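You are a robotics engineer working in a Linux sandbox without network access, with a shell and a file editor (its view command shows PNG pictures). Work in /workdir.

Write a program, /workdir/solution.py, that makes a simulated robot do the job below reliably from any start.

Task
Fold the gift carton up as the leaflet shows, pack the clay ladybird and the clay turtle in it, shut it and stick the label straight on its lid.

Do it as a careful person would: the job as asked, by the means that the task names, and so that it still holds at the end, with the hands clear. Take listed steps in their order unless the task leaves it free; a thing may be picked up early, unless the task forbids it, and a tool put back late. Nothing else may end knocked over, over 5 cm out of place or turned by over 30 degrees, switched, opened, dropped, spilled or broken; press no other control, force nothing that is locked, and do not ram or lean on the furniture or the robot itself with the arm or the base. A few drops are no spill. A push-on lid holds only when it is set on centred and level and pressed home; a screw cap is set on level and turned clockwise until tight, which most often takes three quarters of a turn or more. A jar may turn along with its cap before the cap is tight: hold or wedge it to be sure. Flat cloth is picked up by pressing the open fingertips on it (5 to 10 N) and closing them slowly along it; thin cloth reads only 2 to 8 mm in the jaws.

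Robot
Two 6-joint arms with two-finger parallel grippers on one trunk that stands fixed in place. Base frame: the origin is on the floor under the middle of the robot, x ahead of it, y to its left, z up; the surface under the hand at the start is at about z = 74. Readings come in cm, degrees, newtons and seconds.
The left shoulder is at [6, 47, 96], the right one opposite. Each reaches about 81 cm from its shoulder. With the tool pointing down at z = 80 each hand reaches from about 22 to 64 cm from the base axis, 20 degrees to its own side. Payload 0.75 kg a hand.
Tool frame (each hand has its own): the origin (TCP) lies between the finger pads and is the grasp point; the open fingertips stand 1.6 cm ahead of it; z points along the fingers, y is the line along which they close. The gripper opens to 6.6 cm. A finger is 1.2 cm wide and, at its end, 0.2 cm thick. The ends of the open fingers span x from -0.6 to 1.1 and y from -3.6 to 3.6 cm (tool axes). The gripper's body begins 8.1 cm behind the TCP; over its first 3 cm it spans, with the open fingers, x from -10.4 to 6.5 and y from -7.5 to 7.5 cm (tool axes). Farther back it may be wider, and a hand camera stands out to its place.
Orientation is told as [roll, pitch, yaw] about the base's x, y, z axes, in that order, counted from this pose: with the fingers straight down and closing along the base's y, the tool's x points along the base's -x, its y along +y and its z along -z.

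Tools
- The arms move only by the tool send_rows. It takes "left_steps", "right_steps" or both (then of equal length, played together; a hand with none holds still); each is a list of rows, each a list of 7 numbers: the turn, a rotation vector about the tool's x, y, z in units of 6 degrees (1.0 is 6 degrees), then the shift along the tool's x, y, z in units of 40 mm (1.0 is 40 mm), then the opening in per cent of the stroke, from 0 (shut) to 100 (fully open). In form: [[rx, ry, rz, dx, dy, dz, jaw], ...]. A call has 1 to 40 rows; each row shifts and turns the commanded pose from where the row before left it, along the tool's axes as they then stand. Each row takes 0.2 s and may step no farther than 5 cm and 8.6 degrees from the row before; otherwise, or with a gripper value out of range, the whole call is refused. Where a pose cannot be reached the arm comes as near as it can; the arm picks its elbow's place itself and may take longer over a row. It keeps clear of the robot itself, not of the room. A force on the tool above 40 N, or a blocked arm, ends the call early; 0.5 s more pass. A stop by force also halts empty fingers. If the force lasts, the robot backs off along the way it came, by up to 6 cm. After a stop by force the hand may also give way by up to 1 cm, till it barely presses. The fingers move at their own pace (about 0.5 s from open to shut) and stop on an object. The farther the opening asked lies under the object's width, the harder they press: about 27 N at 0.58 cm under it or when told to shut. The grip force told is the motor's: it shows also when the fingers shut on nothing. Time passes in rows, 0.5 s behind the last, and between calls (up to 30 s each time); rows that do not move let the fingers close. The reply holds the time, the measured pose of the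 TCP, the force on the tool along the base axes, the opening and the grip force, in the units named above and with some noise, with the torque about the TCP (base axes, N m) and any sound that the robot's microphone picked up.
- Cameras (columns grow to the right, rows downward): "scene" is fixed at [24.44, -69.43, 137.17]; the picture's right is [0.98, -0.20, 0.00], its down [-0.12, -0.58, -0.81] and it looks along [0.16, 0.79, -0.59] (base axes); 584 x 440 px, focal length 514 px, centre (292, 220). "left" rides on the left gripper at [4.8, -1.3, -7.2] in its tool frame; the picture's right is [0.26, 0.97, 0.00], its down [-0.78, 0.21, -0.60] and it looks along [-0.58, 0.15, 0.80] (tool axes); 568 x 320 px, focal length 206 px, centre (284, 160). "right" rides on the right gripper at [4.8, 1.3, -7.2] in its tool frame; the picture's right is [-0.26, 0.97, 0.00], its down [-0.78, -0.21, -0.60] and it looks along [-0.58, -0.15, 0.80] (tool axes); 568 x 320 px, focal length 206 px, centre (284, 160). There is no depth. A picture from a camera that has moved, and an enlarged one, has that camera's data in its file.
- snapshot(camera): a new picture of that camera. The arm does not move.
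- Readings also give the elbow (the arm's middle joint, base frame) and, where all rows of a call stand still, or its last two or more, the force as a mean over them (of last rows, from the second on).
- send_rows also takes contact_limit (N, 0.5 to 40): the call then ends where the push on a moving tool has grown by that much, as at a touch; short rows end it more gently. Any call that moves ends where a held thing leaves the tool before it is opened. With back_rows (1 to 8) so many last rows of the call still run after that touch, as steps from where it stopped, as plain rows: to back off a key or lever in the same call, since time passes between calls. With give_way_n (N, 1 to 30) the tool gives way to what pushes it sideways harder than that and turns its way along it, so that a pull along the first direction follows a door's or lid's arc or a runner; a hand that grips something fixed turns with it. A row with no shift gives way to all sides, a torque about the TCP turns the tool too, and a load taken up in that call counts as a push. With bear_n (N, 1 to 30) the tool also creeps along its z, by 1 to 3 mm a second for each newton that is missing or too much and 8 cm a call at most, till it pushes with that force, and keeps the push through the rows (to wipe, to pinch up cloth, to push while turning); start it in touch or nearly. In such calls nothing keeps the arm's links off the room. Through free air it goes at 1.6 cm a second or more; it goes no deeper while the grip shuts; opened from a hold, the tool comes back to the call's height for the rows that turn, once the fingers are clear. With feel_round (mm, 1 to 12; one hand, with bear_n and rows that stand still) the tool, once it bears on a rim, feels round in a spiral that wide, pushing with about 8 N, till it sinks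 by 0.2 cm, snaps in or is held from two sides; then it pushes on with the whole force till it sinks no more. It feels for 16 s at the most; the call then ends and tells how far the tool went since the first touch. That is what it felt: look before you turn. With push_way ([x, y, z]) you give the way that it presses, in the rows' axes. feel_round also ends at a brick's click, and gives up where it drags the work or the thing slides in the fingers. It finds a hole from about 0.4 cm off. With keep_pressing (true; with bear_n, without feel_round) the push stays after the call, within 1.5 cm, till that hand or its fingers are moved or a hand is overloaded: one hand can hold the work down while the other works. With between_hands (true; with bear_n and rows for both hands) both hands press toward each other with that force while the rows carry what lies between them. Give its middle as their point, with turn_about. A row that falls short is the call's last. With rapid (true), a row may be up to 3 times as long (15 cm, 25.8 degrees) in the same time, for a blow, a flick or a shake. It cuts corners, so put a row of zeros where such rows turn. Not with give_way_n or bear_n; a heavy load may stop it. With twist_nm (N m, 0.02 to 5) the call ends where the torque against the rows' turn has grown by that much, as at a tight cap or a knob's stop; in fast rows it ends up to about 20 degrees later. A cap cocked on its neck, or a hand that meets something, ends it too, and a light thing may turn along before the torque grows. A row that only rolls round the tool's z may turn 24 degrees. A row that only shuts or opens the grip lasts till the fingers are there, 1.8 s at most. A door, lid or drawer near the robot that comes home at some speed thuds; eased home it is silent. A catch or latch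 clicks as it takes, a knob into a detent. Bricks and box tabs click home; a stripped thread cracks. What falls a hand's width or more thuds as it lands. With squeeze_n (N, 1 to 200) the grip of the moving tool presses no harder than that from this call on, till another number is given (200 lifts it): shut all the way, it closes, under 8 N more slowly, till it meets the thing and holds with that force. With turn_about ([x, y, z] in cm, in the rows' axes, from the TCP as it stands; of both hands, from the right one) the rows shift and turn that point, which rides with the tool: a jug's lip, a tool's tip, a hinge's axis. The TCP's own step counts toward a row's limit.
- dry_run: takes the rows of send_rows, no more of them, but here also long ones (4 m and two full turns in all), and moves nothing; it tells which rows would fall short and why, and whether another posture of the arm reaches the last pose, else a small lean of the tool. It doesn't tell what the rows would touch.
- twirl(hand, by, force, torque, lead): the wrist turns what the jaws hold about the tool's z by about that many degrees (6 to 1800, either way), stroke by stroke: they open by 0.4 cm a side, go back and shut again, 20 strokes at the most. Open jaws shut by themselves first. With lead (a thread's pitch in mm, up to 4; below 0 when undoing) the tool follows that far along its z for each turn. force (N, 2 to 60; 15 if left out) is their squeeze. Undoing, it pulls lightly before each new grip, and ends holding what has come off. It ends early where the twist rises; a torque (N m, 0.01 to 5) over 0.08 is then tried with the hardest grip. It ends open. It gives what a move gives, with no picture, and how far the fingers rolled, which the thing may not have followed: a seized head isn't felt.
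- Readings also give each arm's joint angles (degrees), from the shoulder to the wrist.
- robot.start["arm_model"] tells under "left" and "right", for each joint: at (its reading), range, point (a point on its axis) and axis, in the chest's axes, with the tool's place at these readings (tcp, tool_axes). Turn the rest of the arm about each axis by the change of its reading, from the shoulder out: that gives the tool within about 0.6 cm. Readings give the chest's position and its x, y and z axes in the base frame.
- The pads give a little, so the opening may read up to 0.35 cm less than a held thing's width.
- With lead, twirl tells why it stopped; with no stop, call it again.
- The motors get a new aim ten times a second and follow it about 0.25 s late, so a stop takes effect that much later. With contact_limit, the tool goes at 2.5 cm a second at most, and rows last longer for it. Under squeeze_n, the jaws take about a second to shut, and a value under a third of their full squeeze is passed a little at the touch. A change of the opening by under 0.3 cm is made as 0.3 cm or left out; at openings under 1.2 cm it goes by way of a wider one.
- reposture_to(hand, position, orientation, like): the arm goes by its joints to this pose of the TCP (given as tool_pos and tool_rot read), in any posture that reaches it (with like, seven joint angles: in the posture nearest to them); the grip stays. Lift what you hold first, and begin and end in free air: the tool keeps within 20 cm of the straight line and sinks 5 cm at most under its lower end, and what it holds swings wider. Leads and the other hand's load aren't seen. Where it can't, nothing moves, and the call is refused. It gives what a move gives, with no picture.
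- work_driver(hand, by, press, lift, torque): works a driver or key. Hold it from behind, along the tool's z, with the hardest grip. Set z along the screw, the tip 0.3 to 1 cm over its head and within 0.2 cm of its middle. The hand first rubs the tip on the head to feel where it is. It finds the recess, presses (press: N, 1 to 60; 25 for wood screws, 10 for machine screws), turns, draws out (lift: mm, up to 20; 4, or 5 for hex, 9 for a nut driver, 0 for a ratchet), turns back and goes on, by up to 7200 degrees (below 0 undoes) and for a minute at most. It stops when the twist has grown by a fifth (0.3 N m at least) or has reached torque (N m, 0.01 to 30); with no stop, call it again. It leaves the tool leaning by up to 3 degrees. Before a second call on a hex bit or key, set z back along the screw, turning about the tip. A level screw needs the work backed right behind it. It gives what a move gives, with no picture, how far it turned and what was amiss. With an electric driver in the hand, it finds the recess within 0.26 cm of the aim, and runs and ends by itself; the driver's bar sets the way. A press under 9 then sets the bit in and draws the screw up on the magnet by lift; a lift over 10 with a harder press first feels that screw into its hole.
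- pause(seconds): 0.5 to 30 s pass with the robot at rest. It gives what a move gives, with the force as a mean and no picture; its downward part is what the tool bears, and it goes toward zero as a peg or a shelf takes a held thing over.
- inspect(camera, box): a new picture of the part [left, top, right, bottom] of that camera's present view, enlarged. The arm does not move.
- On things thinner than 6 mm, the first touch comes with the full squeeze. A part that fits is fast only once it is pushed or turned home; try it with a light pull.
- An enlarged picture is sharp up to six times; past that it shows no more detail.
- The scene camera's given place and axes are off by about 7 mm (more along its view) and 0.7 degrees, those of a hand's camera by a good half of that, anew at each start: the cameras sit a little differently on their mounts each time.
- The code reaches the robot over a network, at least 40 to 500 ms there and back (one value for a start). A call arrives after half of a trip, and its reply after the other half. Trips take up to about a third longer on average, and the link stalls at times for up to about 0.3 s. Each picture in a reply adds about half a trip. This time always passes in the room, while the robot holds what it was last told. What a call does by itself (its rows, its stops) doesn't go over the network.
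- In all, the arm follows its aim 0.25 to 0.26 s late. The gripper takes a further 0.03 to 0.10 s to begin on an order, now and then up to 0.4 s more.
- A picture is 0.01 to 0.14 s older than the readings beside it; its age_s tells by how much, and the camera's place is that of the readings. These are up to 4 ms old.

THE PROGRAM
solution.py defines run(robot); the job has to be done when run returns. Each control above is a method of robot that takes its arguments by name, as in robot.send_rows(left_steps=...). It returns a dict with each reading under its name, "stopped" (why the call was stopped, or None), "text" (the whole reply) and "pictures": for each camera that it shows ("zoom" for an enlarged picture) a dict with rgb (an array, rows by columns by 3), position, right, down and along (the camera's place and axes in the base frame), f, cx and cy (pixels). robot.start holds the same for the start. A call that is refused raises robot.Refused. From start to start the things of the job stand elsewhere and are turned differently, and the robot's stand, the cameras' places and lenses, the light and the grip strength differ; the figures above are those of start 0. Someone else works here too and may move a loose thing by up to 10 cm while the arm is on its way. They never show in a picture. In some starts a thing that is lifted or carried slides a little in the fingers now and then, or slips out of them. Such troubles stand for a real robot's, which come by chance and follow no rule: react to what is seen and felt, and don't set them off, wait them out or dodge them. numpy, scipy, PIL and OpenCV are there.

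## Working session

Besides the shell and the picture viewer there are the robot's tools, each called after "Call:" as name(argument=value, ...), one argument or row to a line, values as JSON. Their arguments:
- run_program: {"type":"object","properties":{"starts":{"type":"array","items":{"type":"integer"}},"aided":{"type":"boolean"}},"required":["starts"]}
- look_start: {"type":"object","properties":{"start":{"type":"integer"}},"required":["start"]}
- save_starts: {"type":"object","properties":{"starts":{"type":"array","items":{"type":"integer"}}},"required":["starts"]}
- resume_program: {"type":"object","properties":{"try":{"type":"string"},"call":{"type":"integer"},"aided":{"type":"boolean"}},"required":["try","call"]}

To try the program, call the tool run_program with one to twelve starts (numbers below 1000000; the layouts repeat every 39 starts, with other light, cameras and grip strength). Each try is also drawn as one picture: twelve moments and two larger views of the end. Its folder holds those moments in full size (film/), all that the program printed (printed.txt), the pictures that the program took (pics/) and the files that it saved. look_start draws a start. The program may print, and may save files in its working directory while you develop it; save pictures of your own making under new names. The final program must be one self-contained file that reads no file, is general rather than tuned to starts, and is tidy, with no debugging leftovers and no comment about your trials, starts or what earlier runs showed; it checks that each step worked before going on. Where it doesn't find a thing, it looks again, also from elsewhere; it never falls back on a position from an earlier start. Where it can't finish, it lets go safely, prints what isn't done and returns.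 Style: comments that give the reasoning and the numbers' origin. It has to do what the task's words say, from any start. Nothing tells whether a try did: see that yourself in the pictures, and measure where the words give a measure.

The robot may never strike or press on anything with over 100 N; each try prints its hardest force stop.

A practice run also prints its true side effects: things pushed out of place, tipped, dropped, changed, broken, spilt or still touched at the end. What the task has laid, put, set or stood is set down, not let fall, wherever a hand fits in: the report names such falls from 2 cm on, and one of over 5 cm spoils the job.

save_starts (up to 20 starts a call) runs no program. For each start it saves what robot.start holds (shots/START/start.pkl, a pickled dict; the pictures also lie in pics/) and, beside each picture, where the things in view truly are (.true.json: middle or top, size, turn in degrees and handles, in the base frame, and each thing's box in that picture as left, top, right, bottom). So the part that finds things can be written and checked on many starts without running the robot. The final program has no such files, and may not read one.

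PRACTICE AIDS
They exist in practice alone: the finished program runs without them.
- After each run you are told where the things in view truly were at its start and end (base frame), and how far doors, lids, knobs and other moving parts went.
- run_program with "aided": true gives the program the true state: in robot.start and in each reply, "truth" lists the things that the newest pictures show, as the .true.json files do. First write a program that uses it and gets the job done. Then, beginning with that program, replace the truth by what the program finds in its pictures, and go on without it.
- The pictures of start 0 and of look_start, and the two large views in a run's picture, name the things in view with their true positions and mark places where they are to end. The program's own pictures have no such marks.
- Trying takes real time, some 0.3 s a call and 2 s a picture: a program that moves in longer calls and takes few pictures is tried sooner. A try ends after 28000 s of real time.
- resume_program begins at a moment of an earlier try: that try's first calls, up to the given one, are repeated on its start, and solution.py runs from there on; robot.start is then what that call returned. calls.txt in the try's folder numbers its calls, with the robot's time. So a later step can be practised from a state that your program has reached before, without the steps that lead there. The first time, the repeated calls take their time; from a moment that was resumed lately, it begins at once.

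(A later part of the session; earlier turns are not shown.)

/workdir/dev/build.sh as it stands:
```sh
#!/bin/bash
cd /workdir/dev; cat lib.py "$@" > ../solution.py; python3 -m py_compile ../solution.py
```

```bash
cd /workdir/src && cat core.py
```

```text
import re

import cv2
import numpy as np
from scipy import ndimage
from scipy.optimize import least_squares
from scipy.spatial.transform import Rotation

# Lengths are in cm and angles in degrees throughout.
HANDS = ("left", "right")
SIDE = {"left": 1.0, "right": -1.0}
OTHER = {"left": "right", "right": "left"}


class Failed(Exception):
    """A step did not work and there is no safe way to go on with it."""


class Upset(Exception):
    """A move was stopped or a thing left the fingers; the step is worth another try after a fresh look."""


def vec(*numbers):
    return np.array(numbers, float)


def unit(v):
    return v / np.linalg.norm(v)


def cos(angle):
    return np.cos(np.radians(angle))


def sin(angle):
    return np.sin(np.radians(angle))


def atan2(y, x):
    return np.degrees(np.arctan2(y, x))


def acos(value):
    return np.degrees(np.arccos(np.clip(value, -1, 1)))


def rot_x(a):
    return np.array([[1, 0, 0], [0, cos(a), -sin(a)], [0, sin(a), cos(a)]])


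def rot_y(a):
    return np.array([[cos(a), 0, sin(a)], [0, 1, 0], [-sin(a), 0, cos(a)]])


def rot_z(a):
    return np.array([[cos(a), -sin(a), 0], [sin(a), cos(a), 0], [0, 0, 1]])


def rot_vec(v):
    return Rotation.from_rotvec(v, degrees=True).as_matrix()


def turn_of(R):
    return Rotation.from_matrix(R).as_rotvec(degrees=True)


UP = vec(0, 0, 1)

# ---------------------------------------------------------------------------------------------
# The arms
# ---------------------------------------------------------------------------------------------

FINGERS_DOWN = np.diag([-1.0, 1.0, -1.0])
# Link lengths as robot.start["arm_model"] gives them.
UPPER_ARM = vec(5.955, 0, 30.0)
FOREARM = 30.0
WRIST_TO_TCP = 19.97
# The middle of the fingers' 1 cm wide end in the tool frame. All poses below are poses of this point.
TIP = vec(0.3, 0, 1.6)
STROKE = 6.6
ROW_TIME = 0.2
# How far each joint stays behind its command through friction, as its readings show in free air; at shoulder
# and elbow it grows with each cm of the lever that the arm's weight has, and so does their sag.
DEAD_BAND = vec(0.22, 0.15, 0.30, 0.25, 0.27, 0.25)
DEAD_BAND_PER_CM = vec(0, 0.019, 0.009, 0, 0, 0)
SAG_PER_CM = vec(0, 0.030, 0.014, 0, 0, 0)
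# The joints' stiffness in N m per radian. The waist and the rolling joints are by far the softest, so a plain
# command into a thing makes the fingers skid sideways; a push is therefore worked out joint by joint.
STIFFNESS = vec(43, 265, 227, 10, 37, 10)


def aim(heading, lean, roll=0.0):
    """Fingers leaning from straight down towards a heading; at roll 0 the jaws close level."""
    return rot_z(heading) @ rot_y(-lean) @ rot_z(roll) @ FINGERS_DOWN


class Pose:
    """Where the fingertips are, how the tool is turned, how far the jaws are open, and the push (N) they give."""

    def __init__(self, p, R, gap=0.0, push=(0, 0, 0)):
        self.p, self.R, self.gap, self.push = np.array(p, float), R, gap, np.array(push, float)

    def shifted(self, by):
        return Pose(self.p + by, self.R, self.gap)

    def opened(self, gap):
        return Pose(self.p, self.R, gap)

    def towards(self, other, part):
        return Pose(self.p + part * (other.p - self.p), self.R @ rot_vec(part * turn_of(self.R.T @ other.R)),
                    self.gap + part * (other.gap - self.gap), self.push + part * (other.push - self.push))

    def least_rows_to(self, other):
        """A row may go 5 cm and 8.6 degrees."""
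        return 1 + int(max(np.linalg.norm(other.p - self.p) / 4.8, np.linalg.norm(turn_of(self.R.T @ other.R)) / 8.4))

    def rows_to(self, other, speed):
        """Rows for an even pace; a sideways newton winds the command up by about 1 cm and 2 degrees."""
        push = np.linalg.norm((other.push - self.push) * vec(1, 1, 0.25))
        return int(np.ceil(max(np.linalg.norm(other.p - self.p) / (speed * ROW_TIME),
                               (np.linalg.norm(turn_of(self.R.T @ other.R)) + 2.5 * push) / 6.0,
                               abs(other.gap - self.gap) / (2 * speed * ROW_TIME), 1) - 0.05))


class Arm:
    """One arm: its kinematics, the errors of its readings, and the command that it was last given."""

    def __init__(self, name, start):
        self.name = name
        self.shoulder = vec(*start["chest position"]) + vec(*start["arm_model"][name]["point"][1])
        p, R = self.tcp_read(start)
        camera = Camera(start["pictures"][name])
        self.mount = R.T @ (camera.p - p), R.T @ camera.R
        # Joint zeros (6), shift and turn of the camera's mount (6), shift and turn of the shoulder (6).
        self.errors = np.zeros(18)
        self.command = Pose(p, R, STROKE)
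        self.joints = self.joints_read(start)
        self.gap = STROKE
        self.push = np.zeros(3)
        self.sense = np.zeros(6)
        # For each joint: how much of the usual friction and sag it has, and a steady miss; and their covariance.
        self.habits = np.tile(vec(1, 0.7, 0), (6, 1))
        self.doubts = np.tile(np.diag(vec(0.3, 0.7, 0.12) ** 2), (6, 1, 1))
        self.holding = False

    def tcp_read(self, reply):
        turn = Rotation.from_euler("xyz", reply[self.name + "_tool_rot"], degrees=True).as_matrix()
        return vec(*reply[self.name + "_tool_pos"]), turn @ FINGERS_DOWN

    def joints_read(self, reply):
        """Taken from the pose, which is read more finely than the joints are."""
        return self.inverse(*self.tcp_read(reply), reply[self.name + "_joint angles"][5] < 0)

    def forward(self, q):
        upper = rot_z(q[0]) @ rot_y(q[1])
        fore = upper @ rot_y(q[2])
        R = fore @ rot_z(q[3]) @ rot_y(q[4]) @ rot_z(q[5])
        return self.shoulder + upper @ UPPER_ARM + FOREARM * fore[:, 2] + WRIST_TO_TCP * R[:, 2], R

    def wind_up(self, q, push):
        """How far each joint must be commanded past its place for the fingertips to give this push."""
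        upper = rot_z(q[0]) @ rot_y(q[1])
        fore = upper @ rot_y(q[2])
        elbow = self.shoulder + upper @ UPPER_ARM
        wrist = elbow + FOREARM * fore[:, 2]
        p, R = self.forward(q)
        axes = np.array([UP, upper[:, 1], upper[:, 1], fore[:, 2], (fore @ rot_z(q[3]))[:, 1], R[:, 2]])
        levers = (p + R @ TIP - np.array([self.shoulder, self.shoulder, elbow, wrist, wrist, wrist])) / 100
        return np.degrees(np.cross(axes, levers) @ push / STIFFNESS)

    def inverse(self, p, R, cocked):
        """The elbow-up posture. The wrist bends down as at the start, or is cocked up for a hand that lies flat."""
        wrist = p - WRIST_TO_TCP * R[:, 2] - self.shoulder
        far, upper, crank = np.linalg.norm(wrist), np.linalg.norm(UPPER_ARM), atan2(UPPER_ARM[0], UPPER_ARM[2])
        waist = atan2(wrist[1], wrist[0])
        shoulder = acos(wrist[2] / far) - acos((upper ** 2 + far ** 2 - FOREARM ** 2) / (2 * upper * far)) - crank
        elbow = acos((far ** 2 - upper ** 2 - FOREARM ** 2) / (2 * upper * FOREARM)) + crank
        M = (rot_z(waist) @ rot_y(shoulder + elbow)).T @ R
        s = -1 if cocked else 1
        return vec(waist, shoulder, elbow,
                   atan2(s * M[1, 2], s * M[0, 2]), s * acos(M[2, 2]), atan2(s * M[2, 1], -s * M[2, 0]))

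    def tcp_true(self, q, errors=None):
        e = self.errors if errors is None else errors
        p, R = self.forward(q + e[:6])
        tilt = rot_vec(e[15:])
        return self.shoulder + tilt @ (p - self.shoulder) + e[12:15], tilt @ R

    def pose_at(self, q, gap, push=(0, 0, 0)):
        p, R = self.tcp_true(q)
        return Pose(p + R @ TIP, R, gap, push)

    def joints_for(self, pose, cocked=None):
        """The joint readings at which the fingertips truly have this pose; the wrist stays as it is unless told."""
        cocked = self.joints[4] < 0 if cocked is None else cocked
        tilt = rot_vec(self.errors[15:])
        p = self.shoulder + tilt.T @ (pose.p - pose.R @ TIP - self.errors[12:15] - self.shoulder)
        return self.inverse(p, tilt.T @ pose.R, cocked) - self.errors[:6]

    def joints_of_picture(self, camera):
        R = camera.R @ self.mount[1].T
        return self.inverse(camera.p - R @ self.mount[0], R, self.joints[4] < 0)

    def camera_at(self, q, errors=None):
        e = self.errors if errors is None else errors
        p, R = self.tcp_true(q, e)
        return p + R @ (self.mount[0] + e[6:9]), R @ rot_vec(e[9:12]) @ self.mount[1]

    def heading_to(self, p):
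        return atan2(p[1] - self.shoulder[1], p[0] - self.shoulder[0])

    def reaches(self, pose, cocked=None):
        """The joints' ranges, less a margin, and clear of the stretched elbow and the straight wrist."""
        q = self.joints_for(pose, cocked)
        return q[1] < 68 and 25 < q[2] < 172 and abs(q[3]) < 160 and -102 < q[4] < 123 and abs(q[4]) > 8 \
            and abs(q[5]) < 172

    def parked(self, end):
        """Joints with the arm drawn up and the wrist nearly straight, its rolls half way to those of the end."""
        rolls = (self.joints + end) / 2
        return vec(-30 * SIDE[self.name], -10, 115, rolls[3], 14 * np.sign(self.joints[4]), rolls[5])

    @property
    def goal(self):
        return self.pose_at(self.joints, self.gap, self.push)

    def lag_terms(self):
        """For each joint, what friction, sag and a steady miss would each ask to be added to its command."""
        q = self.joints
        fore, hand = FOREARM * sin(q[1] + q[2]), WRIST_TO_TCP * (rot_z(-q[0]) @ self.forward(q)[1])[0, 2]
        levers = vec(0, (rot_y(q[1]) @ UPPER_ARM)[0] + 0.7 * fore + 0.2 * hand, fore + 0.3 * hand, 0, 0, 0)
        return np.c_[(DEAD_BAND + DEAD_BAND_PER_CM * abs(levers)) * self.sense, -SAG_PER_CM * levers, np.ones(6)]

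    def learn(self, reply):
        """After a move in free air: a Kalman step on the habits. A joint's rest scatters by 0.2 degrees."""
        misses = np.clip(self.joints - self.joints_read(reply), -1.5, 1.5)
        for terms, miss, habit, doubt in zip(self.lag_terms(), misses, self.habits, self.doubts):
            gain = doubt @ terms / (terms @ doubt @ terms + 0.2 ** 2)
            habit += gain * miss
            doubt -= 0.8 * np.outer(gain, terms @ doubt)

    def command_for(self, q, gap, push):
        """Takes the next goal. Each joint is led by its dead band in the sense that it moves, and held up."""
        self.sense = np.clip(self.sense + (q - self.joints) / 0.08, -1, 1)
        self.joints, self.gap, self.push = q, gap, push
        return Pose(*self.forward(q + (self.lag_terms() * self.habits).sum(1) + self.wind_up(q, push)), gap)

    def row_to(self, command):
        last, self.command = self.command, command
        row = [*(turn_of(last.R.T @ command.R) / 6), *(last.R.T @ (command.p - last.p) / 4),
               np.clip(100 * command.gap / STROKE, 0, 100)]
        return [float(number) for number in row]

    def stay(self, reply):
        """Gives up the goal and takes the place where the arm is instead."""
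        self.joints, self.sense, self.push = self.joints_read(reply), np.zeros(6), np.zeros(3)


class Hands:
    """Moves both arms in true coordinates and takes pictures whose camera places are corrected."""

    def __init__(self, robot):
        self.robot = robot
        self.reply = robot.start
        self.arms = {name: Arm(name, robot.start) for name in HANDS}
        self.scene_place = None
        self.clicks = 0

    def call(self, control, **arguments):
        reply = getattr(self.robot, control)(**arguments)
        if "left_tool_pos" in reply:
            self.reply = reply
        self.clicks += reply["text"].count("click")
        return reply

    def goal(self, hand):
        return self.arms[hand].goal

    def pose(self, hand):
        arm = self.arms[hand]
        return arm.pose_at(arm.joints_read(self.reply), self.reply[hand + "_finger_gap"])

    def lag(self, hand):
        """How far the fingertips are held off their goal: the arm is soft, so this is our sense of touch."""
        return self.pose(hand).p - self.goal(hand).p

    def play(self, ways, hold=0, **options):
        """Plays lists of (joints, gap, push) for the hands together; a hand with no list keeps its goal."""
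        count = max(len(way) for way in ways.values()) + hold
        ways = {hand: ways.get(hand, [(arm.joints, arm.gap, arm.push)]) for hand, arm in self.arms.items()}
        done, restarts = 0, 0
        while done < count:
            rows, marks = {hand: [] for hand in HANDS}, []
            while done < count and len(marks) < 34:
                commands = {hand: self.arms[hand].command_for(*way[min(done, len(way) - 1)])
                            for hand, way in ways.items()}
                parts = max(self.arms[hand].command.least_rows_to(commands[hand]) for hand in HANDS)
                for left in range(parts, 0, -1):
                    marks.append(done)
                    for hand, arm in self.arms.items():
                        rows[hand].append(arm.row_to(arm.command.towards(commands[hand], 1 / left)))
                done += 1
            reply = self.call("send_rows", left_steps=rows["left"], right_steps=rows["right"], **options)
            stop = reply["stopped"] or ("out of reach" if "out of reach" in reply["text"] else "")
            if not stop:
                continue
            # A stop moves both commands to about where the hands are; a reposture on the spot says exactly where.
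            for hand, arm in self.arms.items():
                held_up = arm.joints_read(reply) + (arm.lag_terms() * arm.habits)[:, 1:].sum(1)
                try:
                    self.reposture(hand, held_up)
                except self.robot.Refused:
                    arm.command = Pose(*arm.forward(held_up), arm.gap)
            # Card that slides between the closing jaws, as it should in a pinch, is also told as lost.
            lost = re.search(r"row (\d+) \((left|right) hand\): the held thing left", reply["text"])
            if lost and not self.arms[lost[2]].holding and restarts < 4:
                done, restarts = marks[min(int(lost[1]), len(marks)) - 1], restarts + 1
                continue
            for arm in self.arms.values():
                arm.stay(reply)
            raise Upset(stop)

    def move(self, paths, speed=8.0, **options):
        """Straight lines through the poses {hand: pose or list}; the hands pass their n-th poses together."""
        paths = {hand: path if isinstance(path, list) else [path] for hand, path in paths.items()}
        here = {hand: self.goal(hand) for hand in paths}
        ways = {hand: [] for hand in paths}
        for index in range(max(len(path) for path in paths.values())):
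            there = {hand: path[min(index, len(path) - 1)] for hand, path in paths.items()}
            count = max(here[hand].rows_to(there[hand], speed) for hand in paths)
            for hand in paths:
                between = [here[hand].towards(there[hand], (k + 1) / count) for k in range(count)]
                ways[hand] += [(self.arms[hand].joints_for(pose), pose.gap, pose.push) for pose in between]
            here = there
        self.play(ways, **options)

    def jaws(self, hand, gap, squeeze=200):
        """Opens or shuts one hand on the spot; returns the opening that it came to."""
        arm = self.arms[hand]
        arm.gap = arm.command.gap = gap
        self.call("send_rows", squeeze_n=squeeze, **{hand + "_steps": [arm.row_to(arm.command)] * 2})
        return self.reply[hand + "_finger_gap"]

    def turn_joints(self, ends, gaps, speed=20.0, **options):
        count = 1.0
        for hand, end in ends.items():
            arm = self.arms[hand]
            marks = [arm.forward(arm.joints + part * (end - arm.joints)) for part in np.linspace(0, 1, 13)]
            for (p, R), (next_p, next_R) in zip(marks, marks[1:]):
                count = max(count, 12 * np.linalg.norm(next_p - p) / (speed * ROW_TIME),
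                            12 * np.linalg.norm(turn_of(R.T @ next_R)) / 6.2)
        parts = np.linspace(0, 1, int(np.ceil(count)) + 1)[1:]
        ways = {}
        for hand, end in ends.items():
            q, gap = self.arms[hand].joints, self.arms[hand].gap
            ways[hand] = [(q + part * (end - q), gap + part * (gaps[hand] - gap), np.zeros(3)) for part in parts]
        self.play(ways, **options)

    def swing(self, poses, speed=20.0, cocked=(), **options):
        """Through free air by the joints, so that a wrist never turns the short way into its end stop."""
        ends = {hand: self.arms[hand].joints_for(pose, hand in cocked) for hand, pose in poses.items()}
        gaps = {hand: pose.gap for hand, pose in poses.items()}
        # Rows cannot take a wrist through its straight posture; that is done high up, by a short reposture.
        flips = {hand: self.arms[hand].parked(end) for hand, end in ends.items()
                 if end[4] * self.arms[hand].joints[4] < 0}
        if flips:
            self.turn_joints(flips, gaps, speed)
        for hand, q in flips.items():
            self.arms[hand].joints = q * vec(1, 1, 1, 1, -1, 1)
            self.reposture(hand, self.arms[hand].joints)
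        self.turn_joints(ends, gaps, speed, **options)
        for hand in poses:
            self.arms[hand].learn(self.reply)

    def reposture(self, hand, q):
        arm = self.arms[hand]
        p, R = arm.forward(q)
        mirror = -SIDE[hand]  # the left arm reads its waist and rolls the other way round
        like = [mirror * q[0], q[1], 0.0, q[2], mirror * q[3], q[4], mirror * q[5]]
        self.call("reposture_to", hand=hand, position=p.tolist(), like=[float(angle) for angle in like],
                  orientation=Rotation.from_matrix(R @ FINGERS_DOWN).as_euler("xyz", degrees=True).tolist())
        arm.command = Pose(p, R, arm.gap)

    def settle(self, *hands, within=0.2):
        """In free air: learns from what the joints still miss, till the fingertips are on their goal."""
        for _ in range(2):
            off = [hand for hand in hands if np.linalg.norm(self.lag(hand)) > within]
            for hand in off:
                self.arms[hand].learn(self.reply)
            if off:
                self.move({hand: self.goal(hand) for hand in off})

    def look(self, name, box=None):
        if box is None:
            camera = Camera(self.call("snapshot", camera=name)["pictures"][name])
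        else:
            camera = Camera(self.call("inspect", camera=name, box=[int(b) for b in box])["pictures"]["zoom"])
        if name in self.arms:
            camera.joints = self.arms[name].joints_of_picture(camera)
            camera.p, camera.R = self.arms[name].camera_at(camera.joints)
        elif self.scene_place is not None:
            camera.p, camera.R = self.scene_place
        return camera
```

```bash
cd /workdir/src && cat see.py carton.py
```

```text
# ---------------------------------------------------------------------------------------------
# Pictures
# ---------------------------------------------------------------------------------------------

class Camera:
    """A picture with the place of the camera that took it."""

    def __init__(self, picture):
        self.rgb = np.asarray(picture["rgb"], np.float32)
        self.p = vec(*picture["position"])
        u, _, v = np.linalg.svd(np.stack([picture["right"], picture["down"], picture["along"]], 1))
        self.R = u @ v
        self.f = float(picture["f"])
        self.centre = vec(picture["cx"], picture["cy"]) - 0.5
        self.joints = None

    def project(self, points, place=None):
        p, R = place or (self.p, self.R)
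        local = (points - p) @ R
        return self.centre + self.f * local[..., :2] / np.maximum(local[..., 2:], 1e-3)

    def rays(self, pixels):
        pixels = np.asarray(pixels, float)
        return np.concatenate([(pixels - self.centre) / self.f, np.ones(pixels.shape[:-1] + (1,))], -1) @ self.R.T

    def on_level(self, pixels, z):
        rays = self.rays(pixels)
        return self.p + rays * (z - self.p[2]) / rays[..., 2:]

    def colours(self, pixels):
        """Colours at a two-dimensional array of pixels; black outside the picture."""
        pixels = np.clip(pixels, -10, 5000).astype(np.float32)
        return cv2.remap(self.rgb, pixels[..., 0], pixels[..., 1], cv2.INTER_LINEAR)


def is_pink(colours):
    r, g, b = np.moveaxis(colours, -1, 0)
    return (r > 1.17 * g) & (r < 2.1 * g) & (b > 0.88 * g) & (r > 1.05 * b) & (r > 40)


def is_blue(colours):
    r, g, b = np.moveaxis(colours, -1, 0)
    return (b > 1.15 * r) & (g > 1.03 * r) & (b > 35)


# ---------------------------------------------------------------------------------------------
# The flat blank, which is also the target that the arms are calibrated on
# ---------------------------------------------------------------------------------------------

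BOARD = 74.6
CARD = 0.3
HALF_OUTLINE = [
    (-9.65, 0), (-9.96, 0.75), (-10.7, 1.08), (-10.7, 8.1), (-10.5, 8.15), (-10.4, 10.05), (-8.95, 12.48),
    (-5.6, 12.48), (-5.17, 12.05), (-5.0, 12.05), (-5.0, 14.35), (-4.58, 14.4), (-4.25, 20.62), (-1.05, 20.62),
    (-0.8, 20.95), (0.8, 20.95), (1.05, 20.62), (4.25, 20.62), (4.58, 14.4), (5.0, 14.35), (5.0, 12.05),
    (5.17, 12.05), (5.6, 12.48), (8.95, 12.48), (10.45, 10.05), (10.6, 8.2), (10.85, 8.1), (10.95, 7.3),
    (11.2, 8.2), (11.55, 9.0), (12.05, 9.7), (12.85, 10.55), (14.15, 11.6), (15.0, 12.22), (17.9, 12.22),
    (19.65, 7.35), (20.3, 7.35), (20.4, 6.8), (23.5, 6.8), (24.2, 6.65), (24.93, 6.15), (25.43, 5.4), (25.6, 4.7)]
OUTLINE = np.array(HALF_OUTLINE + [(x, -y) for x, y in HALF_OUTLINE[:0:-1]])


class Frame:
    """The carton's place: origin on the board under the middle of its floor, x towards the lid, y to the left."""

    def __init__(self, x, y, yaw, tilt=0.0, lift=0.0):
        """In a hand, the carton may be lifted, and tilted about its back crease so that its front rises."""
        self.x, self.y, self.yaw, self.tilt, self.lift = x, y, yaw, tilt, lift
        self.R = rot_z(yaw) @ rot_y(tilt)
        self.origin = vec(x, y, BOARD + lift) + (rot_z(yaw) - self.R) @ vec(4.9, 0, CARD / 2)

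    @property
    def numbers(self):
        return vec(self.x, self.y, self.yaw, self.tilt, self.lift)

    def point(self, local):
        return np.asarray(local, float) @ self.R.T + self.origin

    def local(self, point):
        return (point - self.origin) @ self.R

    def pose(self, local, R, gap=0.0, push=(0, 0, 0)):
        return Pose(self.point(local), self.R @ R, gap, self.R @ push)


def outline_marks():
    """Points every 3.5 mm along the straight parts of the blank's upper edge, with their outward normals."""
    points, normals = [], []
    for a, b in zip(OUTLINE, np.roll(OUTLINE, -1, 0)):
        length = np.linalg.norm(b - a)
        if length > 0.75:
            along = (b - a) / length
            for s in np.linspace(0.3, length - 0.3, int(length / 0.35)):
                points.append([*(a + s * along), CARD])
                normals.append([-along[1], along[0], 0])
    return np.array(points), np.array(normals)


MARKS, MARK_NORMALS = outline_marks()


def find_blank(cameras):
    """Matches the blank's shape, pink with blue around it, on a plan view made from the pictures."""
    cell = 0.5
    xs, ys = np.arange(-5, 85, cell), np.arange(-60, 60, cell)
    grid = np.stack([*np.meshgrid(xs, ys), np.full((len(ys), len(xs)), BOARD + CARD)], -1)
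    seen = [camera.colours(camera.project(grid)) for camera in cameras]
    plan = np.clip(sum(1.0 * is_pink(colours) - 1.0 * is_blue(colours) for colours in seen), -1, 1)
    best = 0.0, None
    for yaw in range(-20, 21, 2):
        shape = np.zeros((121, 121), np.uint8)
        cv2.fillPoly(shape, [np.round(OUTLINE @ rot_z(yaw)[:2, :2].T / cell + 60).astype(np.int32)], 1)
        template = 2.0 * shape - cv2.dilate(shape, np.ones((13, 13), np.uint8))
        scores = cv2.matchTemplate(plan.astype(np.float32), template.astype(np.float32), cv2.TM_CCORR)
        row, column = np.unravel_index(scores.argmax(), scores.shape)
        score = scores.max() / np.abs(template).sum()
        if score > best[0]:
            best = score, Frame(xs[column + 60], ys[row + 60], yaw)
    return best[1] if best[0] > 0.25 else None


def blank_edges(camera, place, frame, reach):
    """Seeks the step from pink to blue within so many pixels of each mark: (which marks, where, normals)."""
    points, normals = frame.point(MARKS), MARK_NORMALS @ frame.R.T
    pixels = camera.project(points, place)
    across = (camera.project(points + 0.05 * np.cross(normals, UP), place) - pixels)[:, ::-1] * vec(1, -1)
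    across /= np.linalg.norm(across, axis=1, keepdims=True) + 1e-9
    across *= np.sign((across * (camera.project(points + 0.05 * normals, place) - pixels)).sum(1))[:, None]
    steps = np.arange(-reach - 5, reach + 5.1, 0.5)
    colours = camera.colours(pixels[:, None] + steps[None, :, None] * across[:, None])
    fall = -ndimage.gaussian_filter1d(colours[..., 0] - 0.5 * colours[..., 2], 1.5, axis=1, order=1)
    pink, blue = is_pink(colours), is_blue(colours)
    fits = np.roll(pink, 5, 1) & np.roll(pink, 8, 1) & ~np.roll(pink, -8, 1)
    fits &= np.roll(blue, -6, 1) | np.roll(blue, -10, 1)
    fits[:, :10] = fits[:, -10:] = False
    scores = np.where(fits, fall, 0) * np.exp(-0.5 * (steps / reach) ** 2)
    found = np.flatnonzero(scores.max(1) > 1.5)
    peak = scores.argmax(1)[found]
    before, at, after = (fall[found, peak + k] for k in (-1, 0, 1))
    offset = steps[peak] + 0.5 * np.clip(0.5 * (before - after) / (before - 2 * at + after - 1e-9), -1, 1)
    return found, pixels[found] + offset[:, None] * across[found], across[found]


def edge_misses(camera, place, frame, edges):
    found, pixels, across = edges
    return ((camera.project(frame.point(MARKS[found]), place) - pixels) * across).sum(1)


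def locate_camera(camera, frame):
    """The camera's place as the blank's outline shows it, and the edges; None where the outline does not fit."""
    starts = [(camera.p, camera.R)]
    seeming = find_blank([camera])
    if seeming is not None:
        starts.append((frame.point(seeming.local(camera.p)), frame.R @ seeming.R.T @ camera.R))
    best = 60, None
    for p, R in starts:
        def place(x):
            return p + x[:3], rot_vec(x[3:]) @ R

        x = np.zeros(6)
        for reach in (30, 20, 12, 6, 3, 3):
            edges = blank_edges(camera, place(x), frame, reach)
            stiffness = vec(1, 1, 1, 0.4, 0.4, 0.4) * reach / 10
            x = least_squares(lambda x: np.r_[edge_misses(camera, place(x), frame, edges), x * stiffness], x,
                              loss="cauchy", f_scale=reach / 6, max_nfev=20).x
        close = abs(edge_misses(camera, place(x), frame, edges)) < 0.8
        if close.sum() > best[0] and close.mean() > 0.7:
            best = close.sum(), (place(x), edges)
    return best[1]


# The corners of the open fingertips that stand highest in a hand camera's picture, in the tool frame.
FINGER_CORNERS = np.array([[0.78, -3.38, 1.6], [0.78, 3.38, 1.6]])


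def finger_corners(cameras, arm):
    """The fingers are what stays dark in all of a hand's pictures; returns the pixels of their corners."""
    bright = np.percentile([camera.rgb[..., 0] for camera in cameras], 85, axis=0).astype(np.float32)
    corners = []
    for guess, inward in zip(cameras[0].project(FINGER_CORNERS, arm.mount), (1, -1)):
        left, top = np.round(guess).astype(int) - 40
        patch = cv2.resize(bright[top:top + 80, left:left + 80], None, fx=4, fy=4, interpolation=cv2.INTER_CUBIC)
        dark = patch < 0.5 * (np.percentile(patch, 2) + np.percentile(patch, 70))
        labels, count = ndimage.label(dark)
        rows, columns = np.nonzero(labels == 1 + np.argmax(ndimage.sum(dark, labels, range(1, count + 1))))
        k = np.argmin(rows - 0.4 * inward * columns)
        corners.append(vec(left, top) + (vec(columns[k], rows[k]) - 1.5) / 4)
    return np.array(corners)


# The spread to be expected of Arm.errors, from the robot's description.
ERROR_SPREAD = np.repeat([1.5, 2.5, 0.4, 0.4, 0.2, 0.4], 3)


def fit_arms(hands, frame, views, corners=None):
    """Fits both arms' errors and the blank's place to all (hand, camera, edges) at once; returns the place."""
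    def misses(x):
        errors = dict(zip(HANDS, x[3:].reshape(2, 18)))
        # Neighbouring marks share their errors, so each counts for much less than its 0.3 pixel of noise.
        parts = [edge_misses(camera, hands.arms[hand].camera_at(camera.joints, errors[hand]), Frame(*x[:3]), edges)
                 for hand, camera, edges in views]
        parts = [0.5 * np.sign(part) * np.sqrt(np.log1p(part ** 2) + 0.05 * part ** 2) for part in parts]
        for hand, e in errors.items():
            parts.append(e / ERROR_SPREAD)
            if corners:
                p, R = hands.arms[hand].mount
                camera = next(view[1] for view in views if view[0] == hand)
                miss = camera.project(FINGER_CORNERS, (p + e[6:9], rot_vec(e[9:12]) @ R)) - corners[hand]
                parts.append(2.0 * miss.ravel())
        return np.concatenate(parts)

    x = least_squares(misses, np.r_[frame.x, frame.y, frame.yaw, *(hands.arms[hand].errors for hand in HANDS)],
                      max_nfev=25).x
    for hand, errors in zip(HANDS, x[3:].reshape(2, 18)):
        hands.arms[hand].errors = errors
    return Frame(*x[:3])


def rest_pose(hand):
    """High up beside the robot, clear of the other hand's work and of the scene camera's view."""
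    return Pose(vec(30, 32 * SIDE[hand], 100), aim(-30 * SIDE[hand], 10), STROKE)


# Views of the blank for the left hand (mirrored for the right): fingertips' place, heading against the arm's
# own, lean and roll. They differ in every joint, so that each joint's zero shows.
SURVEY = [((0, 6, 13), 0, 15, 0), ((8, 13, 12), 0, 35, -80), ((7, 3, 11), -25, 30, -130),
          ((2, 17, 10), -50, 30, -20), ((1, 4, 11), 35, 35, 60), ((6, 14, 14), 0, 0, -60)]


def calibrate(hands):
    """Finds the blank, and from pictures of it how far the arms and cameras are from what they read."""
    frame = find_blank([Camera(picture) for picture in hands.robot.start["pictures"].values()])
    if frame is None:
        hands.swing({hand: Pose(vec(30, 14 * SIDE[hand], 102), aim(0, -15), STROKE) for hand in HANDS})
        frame = find_blank([hands.look(name) for name in ("left", "right", "scene")])
    if frame is None:
        raise Failed("the flat carton was not found")
    views, pictures = [], {hand: [] for hand in HANDS}
    for index in range(len(SURVEY)):
        poses = {}
        for hand in HANDS:
            # The right hand takes the views in the opposite order: one hand is out while the other is in.
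            (x, y, z), heading, lean, roll = SURVEY[index if hand == "left" else -1 - index]
            p = frame.point((x, y * SIDE[hand], z))
            poses[hand] = Pose(p, aim(hands.arms[hand].heading_to(p) + heading * SIDE[hand], lean, roll * SIDE[hand]),
                               STROKE)
            while not hands.arms[hand].reaches(poses[hand]) and abs(poses[hand].p[1]) < 40:
                poses[hand] = poses[hand].shifted(vec(0, SIDE[hand], 0))
        hands.swing(poses, hold=2)
        for hand in HANDS:
            camera = hands.look(hand)
            pictures[hand].append(camera)
            located = locate_camera(camera, frame)
            if located:
                views.append((hand, camera, located[1]))
        if index in (0, 2) and views:
            frame = fit_arms(hands, frame, views)
    if any(sum(view[0] == hand for view in views) < 3 for hand in HANDS):
        raise Failed("the hands' cameras did not see the flat carton well enough")
    frame = fit_arms(hands, frame, views, {hand: finger_corners(pictures[hand], hands.arms[hand]) for hand in HANDS})
    DBG.calibrated(hands, frame, views, pictures)
    return frame


# ---------------------------------------------------------------------------------------------
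# The carton as stiff panels on creases
# ---------------------------------------------------------------------------------------------

class Panel:
    """A panel of the flat blank: the panel that carries it, its crease and its outline."""

    def __init__(self, parent, out, crease, corners):
        self.parent = parent
        self.out = vec(*out, 0)
        self.axis = np.cross(self.out, UP)
        self.pivot = crease * self.out + CARD / 2 * UP
        corners = np.array(corners, float)
        if cv2.contourArea(corners.astype(np.float32), oriented=True) < 0:
            corners = corners[::-1]
        self.corners = np.c_[corners, np.full(len(corners), CARD / 2)]


def make_panels():
    def about_x(half):
        return half + [(x, -y) for x, y in half[::-1] if y]

    def about_y(half):
        return half + [(-x, y) for x, y in half[::-1]]

    ear = [(5.1, 8.0), (5.17, 12.05), (5.6, 12.48), (8.95, 12.48), (10.42, 10.05), (10.55, 8.0)]
    wing = [(10.95, 7.2), (11.2, 8.2), (11.55, 9.0), (12.05, 9.7), (12.85, 10.55), (15.0, 12.22), (17.9, 12.22),
            (19.7, 7.2)]
    panels = {
        "floor": Panel(None, (1, 0), 0, about_x([(-4.9, 8.3), (4.9, 8.3)])),
        "front": Panel("floor", (-1, 0), 4.9,
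                       about_x([(-4.9, 8.1), (-10.7, 8.1), (-10.7, 1.08), (-9.96, 0.75), (-9.65, 0)])),
        "back": Panel("floor", (1, 0), 4.9, about_x([(4.9, 8.1), (10.8, 8.1)])),
        "lid": Panel("back", (1, 0), 10.8, about_x([(10.8, 7.3), (20.3, 7.3)])),
        "tuck": Panel("lid", (1, 0), 20.3,
                      about_x([(20.3, 6.8), (23.5, 6.8), (24.2, 6.65), (24.93, 6.15), (25.43, 5.4), (25.6, 4.7)]))}
    for side, s in SIDE.items():
        for name, parent, crease, corners in (
                ("front ear", "front", 8.0, [(-x, y) for x, y in ear]),
                ("back ear", "back", 8.0, ear),
                ("wing", "lid", 7.2, wing),
                ("outer", "floor", 8.3, about_y([(5.0, 8.3), (5.0, 14.2)])),
                ("rim", side + " outer", 14.2, about_y([(4.58, 14.2), (4.56, 14.87)])),
                ("inner", side + " rim", 14.87, about_y([(4.56, 14.87), (4.25, 20.62), (1.05, 20.62), (0.8, 20.95)]))):
            panels[side + " " + name] = Panel(parent, (0, s), crease, [(x, s * y) for x, y in corners])
    return panels


PANELS = make_panels()


class Carton:
    """Where the carton stands and how far each crease is folded."""

    def __init__(self, frame, angles=None):
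        self.frame = frame
        self.angles = {**dict.fromkeys(PANELS, 0.0), **(angles or {})}

    def folded(self, angles):
        return Carton(self.frame, {**self.angles, **angles})

    def place(self, name):
        """(R, t) that take a point of the flat blank to where its panel now holds it, in the carton's frame."""
        panel = PANELS[name]
        if panel.parent is None:
            return np.eye(3), np.zeros(3)
        R, t = self.place(panel.parent)
        fold = rot_vec(panel.axis * self.angles[name])
        return R @ fold, t + R @ (panel.pivot - fold @ panel.pivot)

    def spot(self, name, x, y, off=0.0):
        """A point of a panel, so far off its middle plane towards the carton's inside."""
        R, t = self.place(name)
        return R @ vec(x, y, CARD / 2 + off) + t
```

```bash
cd /workdir/src && cat g.py; echo -------; cat dbg.py; echo ------; tail -5 x17.py; cat build.sh; cat ../dev/last.sh
```

```text
def grip(K,hand,wall,gap=0,out=0,psi=36,cam=1,push=(0,0,0),r=4.3):
    s=SIDE[hand]; d=PANELS[wall].out; u=K.place(wall)[0]@d
    b=cos(psi)*vec(0,s,0)+sin(psi)*u
    return tag(K.frame.pose(K.spot(wall,d[0]*(4.9+r),s*6.5)+out*b,tool(b,cam=cam*u),gap,push),K)
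def ear(H,K,hand,wall):
    s=SIDE[hand]; d=PANELS[wall].out[0]; name='%s %s ear'%(hand,wall); F=K.frame; R=aim(-90*s,58,0)
    def at(a,gap,r=2.9,off=-.5,out=0):
        k=K.folded({name:a}); return tag(finger(F,k.spot(name,d*7.2,s*(8+r),off)+out*vec(0,s*.8,.8),aim(-90*s,58,d*s*np.interp(a,(30,90),(25,0))),gap,(-d,0,0)),k)
    H.swing({hand:at(0,0,off=-2.3,out=5).shifted(3*UP)},cocked=[hand]); H.move({hand:at(0,0,off=-2.3,out=3)}); H.settle(hand); H.look(hand)
    H.move({hand:[at(0,0,off=-2.3),at(30,0),at(55,1,3.4,0)]},speed=5); DBG.state('e55',hand); H.move({hand:[at(70,3,3.3,0),at(90,5.5,3.1,-.2)]},speed=5); DBG.state('e90',hand)
    H.move({hand:[at(110,5.5,off=-.2),at(130,5,off=-.2)]},speed=4); DBG.state('e130',hand)
    def pinch(gap,y=5.6,a=160): return tag(finger(F,K.spot(wall,d*7.2,s*y,-.15),R,gap,(d,0,0)),K.folded({name:a}))
    H.move({hand:[pinch(2.8,5.8,135),pinch(.9)]},speed=3,hold=2); H.look(hand); DBG.state('pinched',hand); H.call('pause',seconds=4)
    H.move({hand:[at(130,5,off=-.2),at(100,5.5,off=-.4),at(95,5.5,off=-.4,out=5)]},speed=6); DBG.state('eout',hand)
    return K.folded({name:95})
def hold(H,K,hand,y,x=0):
    s=SIDE[hand]; F=K.frame; A=H.arms[hand]
    for lean in range(25,55,3):
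        R=rot_y(-8)@aim(-90*s,lean,-90*s)
        if A.joints_for(F.pose((x,y,.4),R),False)[2]>70: break
    H.swing({hand:F.pose(vec(x,y,.4)-R[:,2]*4+6*UP,R)})
    H.move({hand:[F.pose((x,y,1.5),R),F.pose((x,y,.4),R),F.pose((x,y,.4),R,0,(0,0,-22))]},speed=6); DBG.state('hold%d'%lean,hand)
def let_go(H,hand):
    g=H.goal(hand); H.move({hand:[g.shifted(0*UP),g.shifted(4*UP-2*g.R[:,2]),g.shifted(4*UP-10*g.R[:,2])]})
def by_ear(K,hand,gap=0,out=0,push=0):
    s=SIDE[hand]; R=K.place('back')[0]; b=R@vec(cos(37),0,sin(37))
    return tag(K.frame.pose(K.spot(hand+' back ear',7.6,s*10.9)+out*UP,tool(b,cam=(-1,0,0)),gap,(0,0,-push)),K)
def flap(K,h,a,phi): rim=min(max(phi-10,phi/2),82); return K.folded({h+' outer':a,h+' rim':rim,h+' inner':phi-rim})
def under(K,h,a,phi,lean,r,off):
    s=SIDE[h]; k=flap(K,h,a,phi); return tag(finger(K.frame,k.spot(h+' inner',-2,s*r,off),rot_y(-12+a/8)@aim(-90*s,lean,90*s),4,(0,s,0)),k)
def steep(h,lean): return rot_y(-13)@aim(-90*SIDE[h],lean,-90*SIDE[h])
def raise_flap(H,K,h):
    H.move({h:[under(K,h,*a) for a in ((30,15,50,18.6,-.3),(60,15,48,18.4,-.2),(85,15,46,18.4,-.2))]},speed=5); DBG.state('raised',h)
    H.move({h:[under(K,h,*a) for a in ((60,0,45,18.4,-.2),(40,0,48,18.8,-.5),(40,0,48,23,-.5),(45,0,45,25,0))]}); DBG.state('free',h)
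def clamp(K,h,gap=0,z=1.2,lean=2,push=0,x=-.5): return tag(K.frame.pose((x,SIDE[h]*7.97,z),steep(h,lean),gap,(0,0,-push)),K)
def roll_over(H,K,h):
    s=SIDE[h]; F=K.frame
    def at(a,phi,r,gap,lean,off=-.25):
        k=flap(K,h,a,phi); return tag(finger(F,k.spot(h+' inner',-.8,s*r,off),steep(h,lean),gap,(0,-s,0)),k)
    def pinch(gap,z,lean,phi): return tag(finger(F,(-.5,s*8.55,z),steep(h,lean),gap,(0,s,0)),flap(K,h,90,phi))
    H.swing({h:at(47,0,23,0,18,-2)}); mark(H,'up')
    H.move({h:[at(47,0,20,0,18,-2.5),at(50,10,19.3,0,18,-1.2),at(70,14,19,0,18,-.5),at(92,20,19,0,18),at(92,45,19,2,18),at(90,70,19,5,15),at(90,90,19.2,6.3,12)]},speed=5); DBG.state('over',h)
    H.move({h:[at(90,110,19.2,5.8,10),at(90,130,19.2,5,8),pinch(3.2,2,4,155),pinch(2.4,1.1,2,166),pinch(1.5,1.2,5,174)]},speed=4); DBG.state('near',h)
    H.jaws(h,0); DBG.state('pinched',h)
    return K.folded({h+' '+n:90 for n in ('outer','rim','inner','back ear','front ear')})
def latch(H,K,h):
    s=SIDE[h]; F=K.frame
    H.move({h:clamp(K,h,z=1.5)}); H.jaws(h,0,3); DBG.state('eased',h)
    H.move({h:clamp(K,h,z=.6)},speed=2); DBG.state('drag',h)
    H.jaws(h,2); DBG.state('opened',h)
    H.move({h:H.goal(h).shifted(-8*H.goal(h).R[:,2])}); DBG.state('out',h)
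    def P(z,push=0): return tag(F.pose((-1.5,s*7.8,z),rot_y(-13)@aim(-90*s,4,-40*s),0,(0,0,-push)),K)
    H.move({h:P(8.5)}); H.move({h:[P(6.4),P(6.3,20)]},speed=3,hold=2); DBG.state('pressed',h); H.move({h:[P(6.4),P(9)]}); DBG.state('off',h)
def pack(H,K,name,y):
    F=K.frame; h='left'; A=H.arms[h]; t=DBG.truth[name]; R0=rot_y(-18)@aim(-90,0,-90); d=(t['yaw']+135)%180-135
    g=Pose((*t['centre'][:2],BOARD+.4),rot_z(d)@R0,6.6)
    H.swing({h:g.shifted(9*UP)}); H.look(h); H.move({h:g.shifted(3.5*UP)}); H.settle(h); H.look(h); H.move({h:g},speed=5); w=H.jaws(h,0,5); DBG.state('got',h); A.holding=True
    H.move({h:g.opened(0).shifted(9*UP)}); H.look(h); H.swing({h:F.pose((-2,18,10),R0)},speed=14); H.move({h:[F.pose((-1,y,9),R0),F.pose((.2,y,5.5),R0)]}); H.settle(h)
    H.move({h:F.pose((.3,y,.7),R0)},speed=4); A.holding=False; H.jaws(h,w+.9); DBG.state('set',h); H.move({h:[F.pose((.2,y,5.5),R0,w+.9),F.pose((-1,y,9),R0,6.6)]}); H.look(h); DBG.log(DBG.truth[name])
    H.move({h:F.pose((-2,18,10),R0,6.6)},speed=14)
def side_grip(K,h,gap=0,out=0,push=0):
    b=vec(-sin(44),0,cos(44)); return K.frame.pose(vec(.6,SIDE[h]*7.97,4.1)+out*b,rot_x(-2*SIDE[h])@tool(b,cam=(-1,0,0)),gap,(0,0,-push))
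def anchor(H,K,h):
    H.swing({h:side_grip(K,h,3,6).shifted((0,7*SIDE[h],2))}); H.move({h:side_grip(K,h,3,5)}); H.settle(h); H.move({h:side_grip(K,h,3)},speed=6); H.jaws(h,0); H.move({h:side_grip(K,h,push=12)}); DBG.state('anchor',h)
def unanchor(H,K,h):
    H.move({h:[side_grip(K,h),side_grip(K,h,2.5),side_grip(K,h,2.5,5),side_grip(K,h,2.5,6).shifted((0,9*SIDE[h],2))]})
def tuck(H,K,h):
    s=SIDE[h]; F=K.frame
    def at(a,gap=0,out=0,lid=0):
        k=K.folded({'tuck':a,'lid':lid}); u=k.place('tuck')[0][:,0]; b=cos(10)*vec(0,s,0)+sin(10)*u
        return tag(F.pose(k.spot('tuck',24.3,s*4.8)+out*b,tool(b,cam=u),gap),k)
    H.swing({h:at(0,5,9)}); H.settle(h); H.look(h); H.move({h:at(0,5)}); H.jaws(h,0); DBG.state('tuck0')
    for aa in ((20,40,60,80,95,106),): H.move({h:[at(a) for a in aa]},speed=5); DBG.state('tuck%d'%aa[-1])
    H.move({h:[at(a) for a in (90,70,52)]+[at(52,3),at(52,3,10)]},speed=6); H.look(h); DBG.state('tuck free',h)
    return K.folded({'tuck':52})
def wing(H,K,h):
    s=SIDE[h]; F=K.frame; W=h+' wing'
    def held(a,gap=0,out=0):
        k=K.folded({W:a}); R=aim(-s*(90-a),52); return tag(F.pose(k.spot(W,16.2,s*10.4)-out*R[:,2],R,gap),k)
    H.swing({h:held(0,5,6)},cocked=[h]); H.settle(h); H.look(h); H.move({h:held(0,5)}); H.jaws(h,0); DBG.state('wing0')
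    for aa in ((20,40,60),(75,92)): H.move({h:[held(a) for a in aa]},speed=5); DBG.state('wing%d'%aa[-1])
    H.move({h:[held(70),held(48),held(48,2.5),held(48,2.5,4.5)]}); DBG.state('wing free',h)
    R=aim(-90*s,60)
    def at(a,gap,r=3.3,off=-.2,out=0):
        k=K.folded({W:a}); return tag(finger(F,k.spot(W,15.8,s*(7.2+r),off)+out*vec(0,s,0),R,gap,(-1,0,0)),k)
    def pinch(gap,y,a): return tag(finger(F,K.spot('lid',15.8,s*y,-.15),R,gap,(1,0,0)),K.folded({W:a}))
    H.move({h:[tag(at(20,0,out=4),K.folded({W:50})),tag(at(20,0),K.folded({W:50})),at(55,1,3.4,0),at(70,3),at(90,5.5),at(110,5.5),at(130,5)]},speed=5); DBG.state('w130')
    H.move({h:[pinch(2.8,4.6,135),pinch(.9,4.2,160)]},speed=3,hold=2); H.look(h); DBG.state('pinched'); H.call('pause',seconds=3)
    H.move({h:[at(130,5),at(100,5.5,off=-.4),at(95,5.5,off=-.4,out=6)]},speed=6); DBG.state('wout',h)
    return K.folded({W:95})
def shut(H,K,h):
    s=SIDE[h]; F=K.frame
    def at(a,t,dt,dl,up=0,more=0):
        k=K.folded({'lid':a,'tuck':t}); f=k.spot('tuck',20.3+dt,0,-.15); r=k.spot('lid',20.3-dl,0,-.15); d=r-f; R=rot_y(-atan2(d[2],d[0]))
        return tag(F.pose((f+r)/2+up*R[:,2],R@aim(-90*s,np.interp(a,(0,60),(35,18))),np.linalg.norm(d)+more,(0,0,-4)),k)
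    def first(a,t,off=0,gap=4):
        k=K.folded({'lid':a,'tuck':t}); return tag(finger(F,k.spot('tuck',23.5,0,-.15-off),rot_y(25)@aim(-90*s,35),gap,(-1,0,0)),k)
    def press(a,push=0,off=0,x=15.5):
        k=K.folded({'lid':a,'tuck':180-a}); return tag(finger(F,k.spot('lid',x,0,-.2-off),rot_y(np.interp(a,(72,90),(-12,0)))@aim(-90*s,15),6.6,(1,0,0),(0,0,-push)),k)
    if DBG.n!=325: H.swing({h:first(0,52,4)}); H.settle(h); H.look(h); mark(H,'above')
    H.move({h:[first(0,52),first(5,70),first(15,82,gap=5.2)]},speed=3); DBG.state('on',h)
    for q in ([(25,94,3.2,4.8)],[(33,102,3.2,5.3),(42,110,3.2,5.6)],[(50,119,3.2,5.8)],[(62,119,3.1,5.8)],[(71,112,2.9,5.5)]):
        H.move({h:[at(*a) for a in q]},speed=3); DBG.state('lid%d'%q[-1][0],h)
    H.move({h:press(74)},speed=4); DBG.state('74',h); H.look(h)
    for p in (0,10,22): H.move({h:press(90,p)},speed=3); DBG.state('p%d'%p,h)
    H.move({h:[press(90),press(90,0,3)]},speed=3); DBG.state('off',h)
    H.move({h:[press(90),press(90,22)]},speed=3); H.call('pause',seconds=30); H.move({h:[press(90),press(90,0,3)]},speed=3); DBG.state('off',h)
    H.move({h:H.goal(h).shifted((0,s*8,6)).opened(6.6)}); H.look(h); H.call('pause',seconds=30); DBG.state('shut',h)
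-------

import pickle, os, time, copy
class Dbg:
    def __init__(s): s.n=0; s.truth={}; s.f=None; s.extra={}; s.hide=[]
    def open(s):
        if s.f is None: s.f=open('log.txt','w'); s.pk=open('log.pkl','wb')
    def log(s,*a):
        s.open(); print(s.n,*[np.round(x,2).tolist() if isinstance(x,(np.ndarray,float,np.floating)) else x for x in a],file=s.f,flush=True)
    def note(s,hands,kind,r):
        s.open(); s.hands=hands
        s.now={t['name'].replace('gift carton ',''):t for t in r.get('truth',[])}; s.truth.update(s.now)
        d={k:v for k,v in r.items() if k not in('pictures','text')}; d.update(kind=kind,n=s.n,arms={h:dict(a.__dict__,command=(a.command.p,a.command.R)) for h,a in hands.arms.items()},scene_place=hands.scene_place,extra=s.extra)
        pickle.dump(d,s.pk); s.pk.flush()
        if kind not in('snapshot','inspect','start'):
            e=[l for l in r['text'].split('\n') if not l.startswith(('left_','right_','clock','chest','left joints','right joints','stops so far'))]
            if e: s.log('!!',e)
        for c in r.get('pictures',{}).values():
            if kind!='start':
                os.makedirs('my',exist_ok=True); cv2.imwrite('my/%03d.png'%s.n,c['rgb'][:,:,::-1]); pickle.dump({k:v for k,v in c.items() if k!='rgb'},open('my/%03d.pkl'%s.n,'wb'))
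    def calibrated(s,hands,frame,views,pictures):
        s.extra['frame']=(frame.x,frame.y,frame.yaw); s.frame=frame
        s.log('frame',vec(frame.x,frame.y,frame.yaw),s.truth.get('gift carton',{}).get('centre'))
        for h in HANDS:
            a=hands.arms[h]; e=a.errors
            s.log(h,e,[(len(ed[0]),round(float(np.median(abs(edge_misses(c,a.camera_at(c.joints),frame,ed)))),2)) for hh,c,ed in views if hh==h],(pictures[h][0].project(FINGER_CORNERS,(a.mount[0]+e[6:9],rot_vec(e[9:12])@a.mount[1]))-finger_corners(pictures[h],a)).ravel())
    def state(s,tag,*hs):
        H=s.hands
        f=lambda v,k=2:' '.join('%.*f'%(k,x) for x in v)
        s.log(tag,*['%s[%s] lag[%s] F[%s] g%.2f'%(h[0],f(s.frame.local(H.pose(h).p)),f(H.lag(h)),f(H.reply[h+'_ft_force'],0),H.reply[h+'_finger_gap']) for h in hs or HANDS],'|',s.angles())
    def angles(s):
        ab=lambda k:''.join(w[0] for w in k.split()) if ' ' in k else k
        c=s.now.get('gift carton')
        return ' '.join('%s=%.0f'%(ab(k),t['now']) for k,t in sorted(s.now.items()) if 'now' in t and abs(t['now'])>.5 and ab(k) not in s.hide)+(' C%.1f,%.1f,%.1f y%.0f t%.0f'%(*s.frame.local(vec(*c['centre'])),c['yaw']+90-s.frame.yaw,c['tilt']) if c else '')
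    def zoom(s,local,half):
        c=s.scene; P=s.frame.point(local); u,v=c.project(P,s.hands.scene_place); k=half*c.f/np.linalg.norm(P-c.p)
        H,W=440,584; a=min(k*W/H,W/2); k=min(k,H/2); u=np.clip(u,a,W-a); v=np.clip(v,k,H-k)
        return s.hands.look('scene',[u-a,v-k,u+a,v+k])
DBG=Dbg()
_call=Hands.call
def _logged(self,control,**kw):
    r=_call(self,control,**kw); DBG.n+=1; DBG.note(self,control,r); return r
Hands.call=_logged
def readlog(d):
    f=open(d+'/log.pkl','rb'); L=[]
    while True:
        try: L.append(pickle.load(f))
        except EOFError: return L
def begin(robot):
    h=Hands(robot); DBG.scene=Camera(robot.start['pictures']['scene']); DBG.extra['scene']={k:(v if k!='rgb' else v[:1,:1]) for k,v in robot.start['pictures']['scene'].items()}; DBG.note(h,'start',robot.start); return h
def resume(robot,run,n):
    d=[d for d in readlog('/workdir/runs/'+run) if d['n']==n][0]
    h=Hands.__new__(Hands); h.robot=robot; h.reply=robot.start; h.scene_place=d['scene_place']; h.arms={}; h.clicks=0
    for k,v in d['arms'].items(): h.arms[k]=Arm.__new__(Arm); a=h.arms[k]; a.push=np.zeros(3); a.habits=np.tile(vec(1,1 if k=='left' else .5,0),(6,1)); a.doubts=np.tile(np.diag(vec(.2,.4,.1)**2),(6,1,1)); a.holding=False; a.__dict__.update(v); a.command=Pose(*a.command[:2],a.gap)
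    DBG.n=n; DBG.extra=d['extra']; DBG.scene=Camera(d['extra']['scene']); DBG.frame=Frame(*d['extra']['frame']); DBG.note(h,'start',robot.start)
    return h,DBG.frame
def mark(hands,tag):
    hands.call('pause',seconds=.5); DBG.log('MARK',tag)
def true_frame():
    t=DBG.truth; c=t['gift carton']
    ys=[atan2(v['axis'][1],v['axis'][0]) for k,v in DBG.now.items() if k in('front wall','back wall','lid','left outer wall','right outer wall')]
    return Frame(c['centre'][0],c['centre'][1],np.mean([(y+45)%90-45 for y in ys]+[c['yaw']+90]))
def finger(F,p,R,gap,side,push=(0,0,0)):
    y=R[:,1]*np.sign(R[:,1]@vec(*side)); return F.pose(vec(*p)-y*gap/2,R,gap,push)
def tag(pose,k): pose.k=k; return pose
def tool(back,jaw=None,cam=None):
    z=-unit(vec(*back))
    if jaw is not None: y=unit(vec(*jaw)-z*(z@vec(*jaw))); return np.stack([np.cross(y,z),y,z],1)
    x=unit(vec(*cam)-z*(z@vec(*cam))); return np.stack([x,np.cross(z,x),z],1)
NAMES={'front':'front wall','back':'back wall','lid':'lid','tuck':'tuck flap'}
for _s in HANDS: NAMES.update({_s+' front ear':_s+' front ear',_s+' back ear':_s+' back ear',_s+' wing':_s+' lid wing',_s+' outer':_s+' outer wall',_s+' rim':_s+' wall top',_s+' inner':_s+' inner wall'})
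def true_carton(H=None):
    if H:
        for c in ('scene','left','right'): H.look(c)
    F=DBG.frame=true_frame(); DBG.extra['frame']=(F.x,F.y,F.yaw)
    A=DBG.extra.setdefault('angles',{}); A.update({n:DBG.truth[t]['now'] for n,t in NAMES.items() if t in DBG.truth})
    return Carton(F,A)
def assume(k): pass
------
    H.move({h:[press(90),press(90,22)]},speed=3); H.call('pause',seconds=30); H.move({h:[press(90),press(90,0,3)]},speed=3); DBG.state('off',h)
    H.move({h:H.goal(h).shifted((0,s*8,6)).opened(6.6)}); H.look(h); H.call('pause',seconds=30); DBG.state('shut',h)
def run(robot):
    H,F=resume(robot,'046_start3',325); K=Carton(F,DBG.extra['angles']); assume(K); DBG.hide='lbe lfe rbe rfe liw riw low row fw bw lwt rwt'.split(); H.look('left')
    DBG.n=325; shut(H,K,'left'); true_carton(H); mark(H,'shut')
#!/bin/bash
cd /workdir/src; cat core.py see.py $(cat parts.txt 2>/dev/null) dbg.py "$@" > ../solution.py; python3 -m py_compile ../solution.py
#!/bin/bash
# last.sh cols scale : log and montage of the newest run
cd /workdir; R=$(ls -d runs/* | tail -1); echo $R $(date +%T); sed -E "s/ [a-z]+=-?1\b//g" $R/log.txt | cut -c1-260 | tail -${3:-70}; tail -5 $R/printed.txt; ls $R/my/*.png >/dev/null 2>&1 && python3 dev/tile.py dev/v.png ${1:-3} ${2:-0.8} $R/my/*.png
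```

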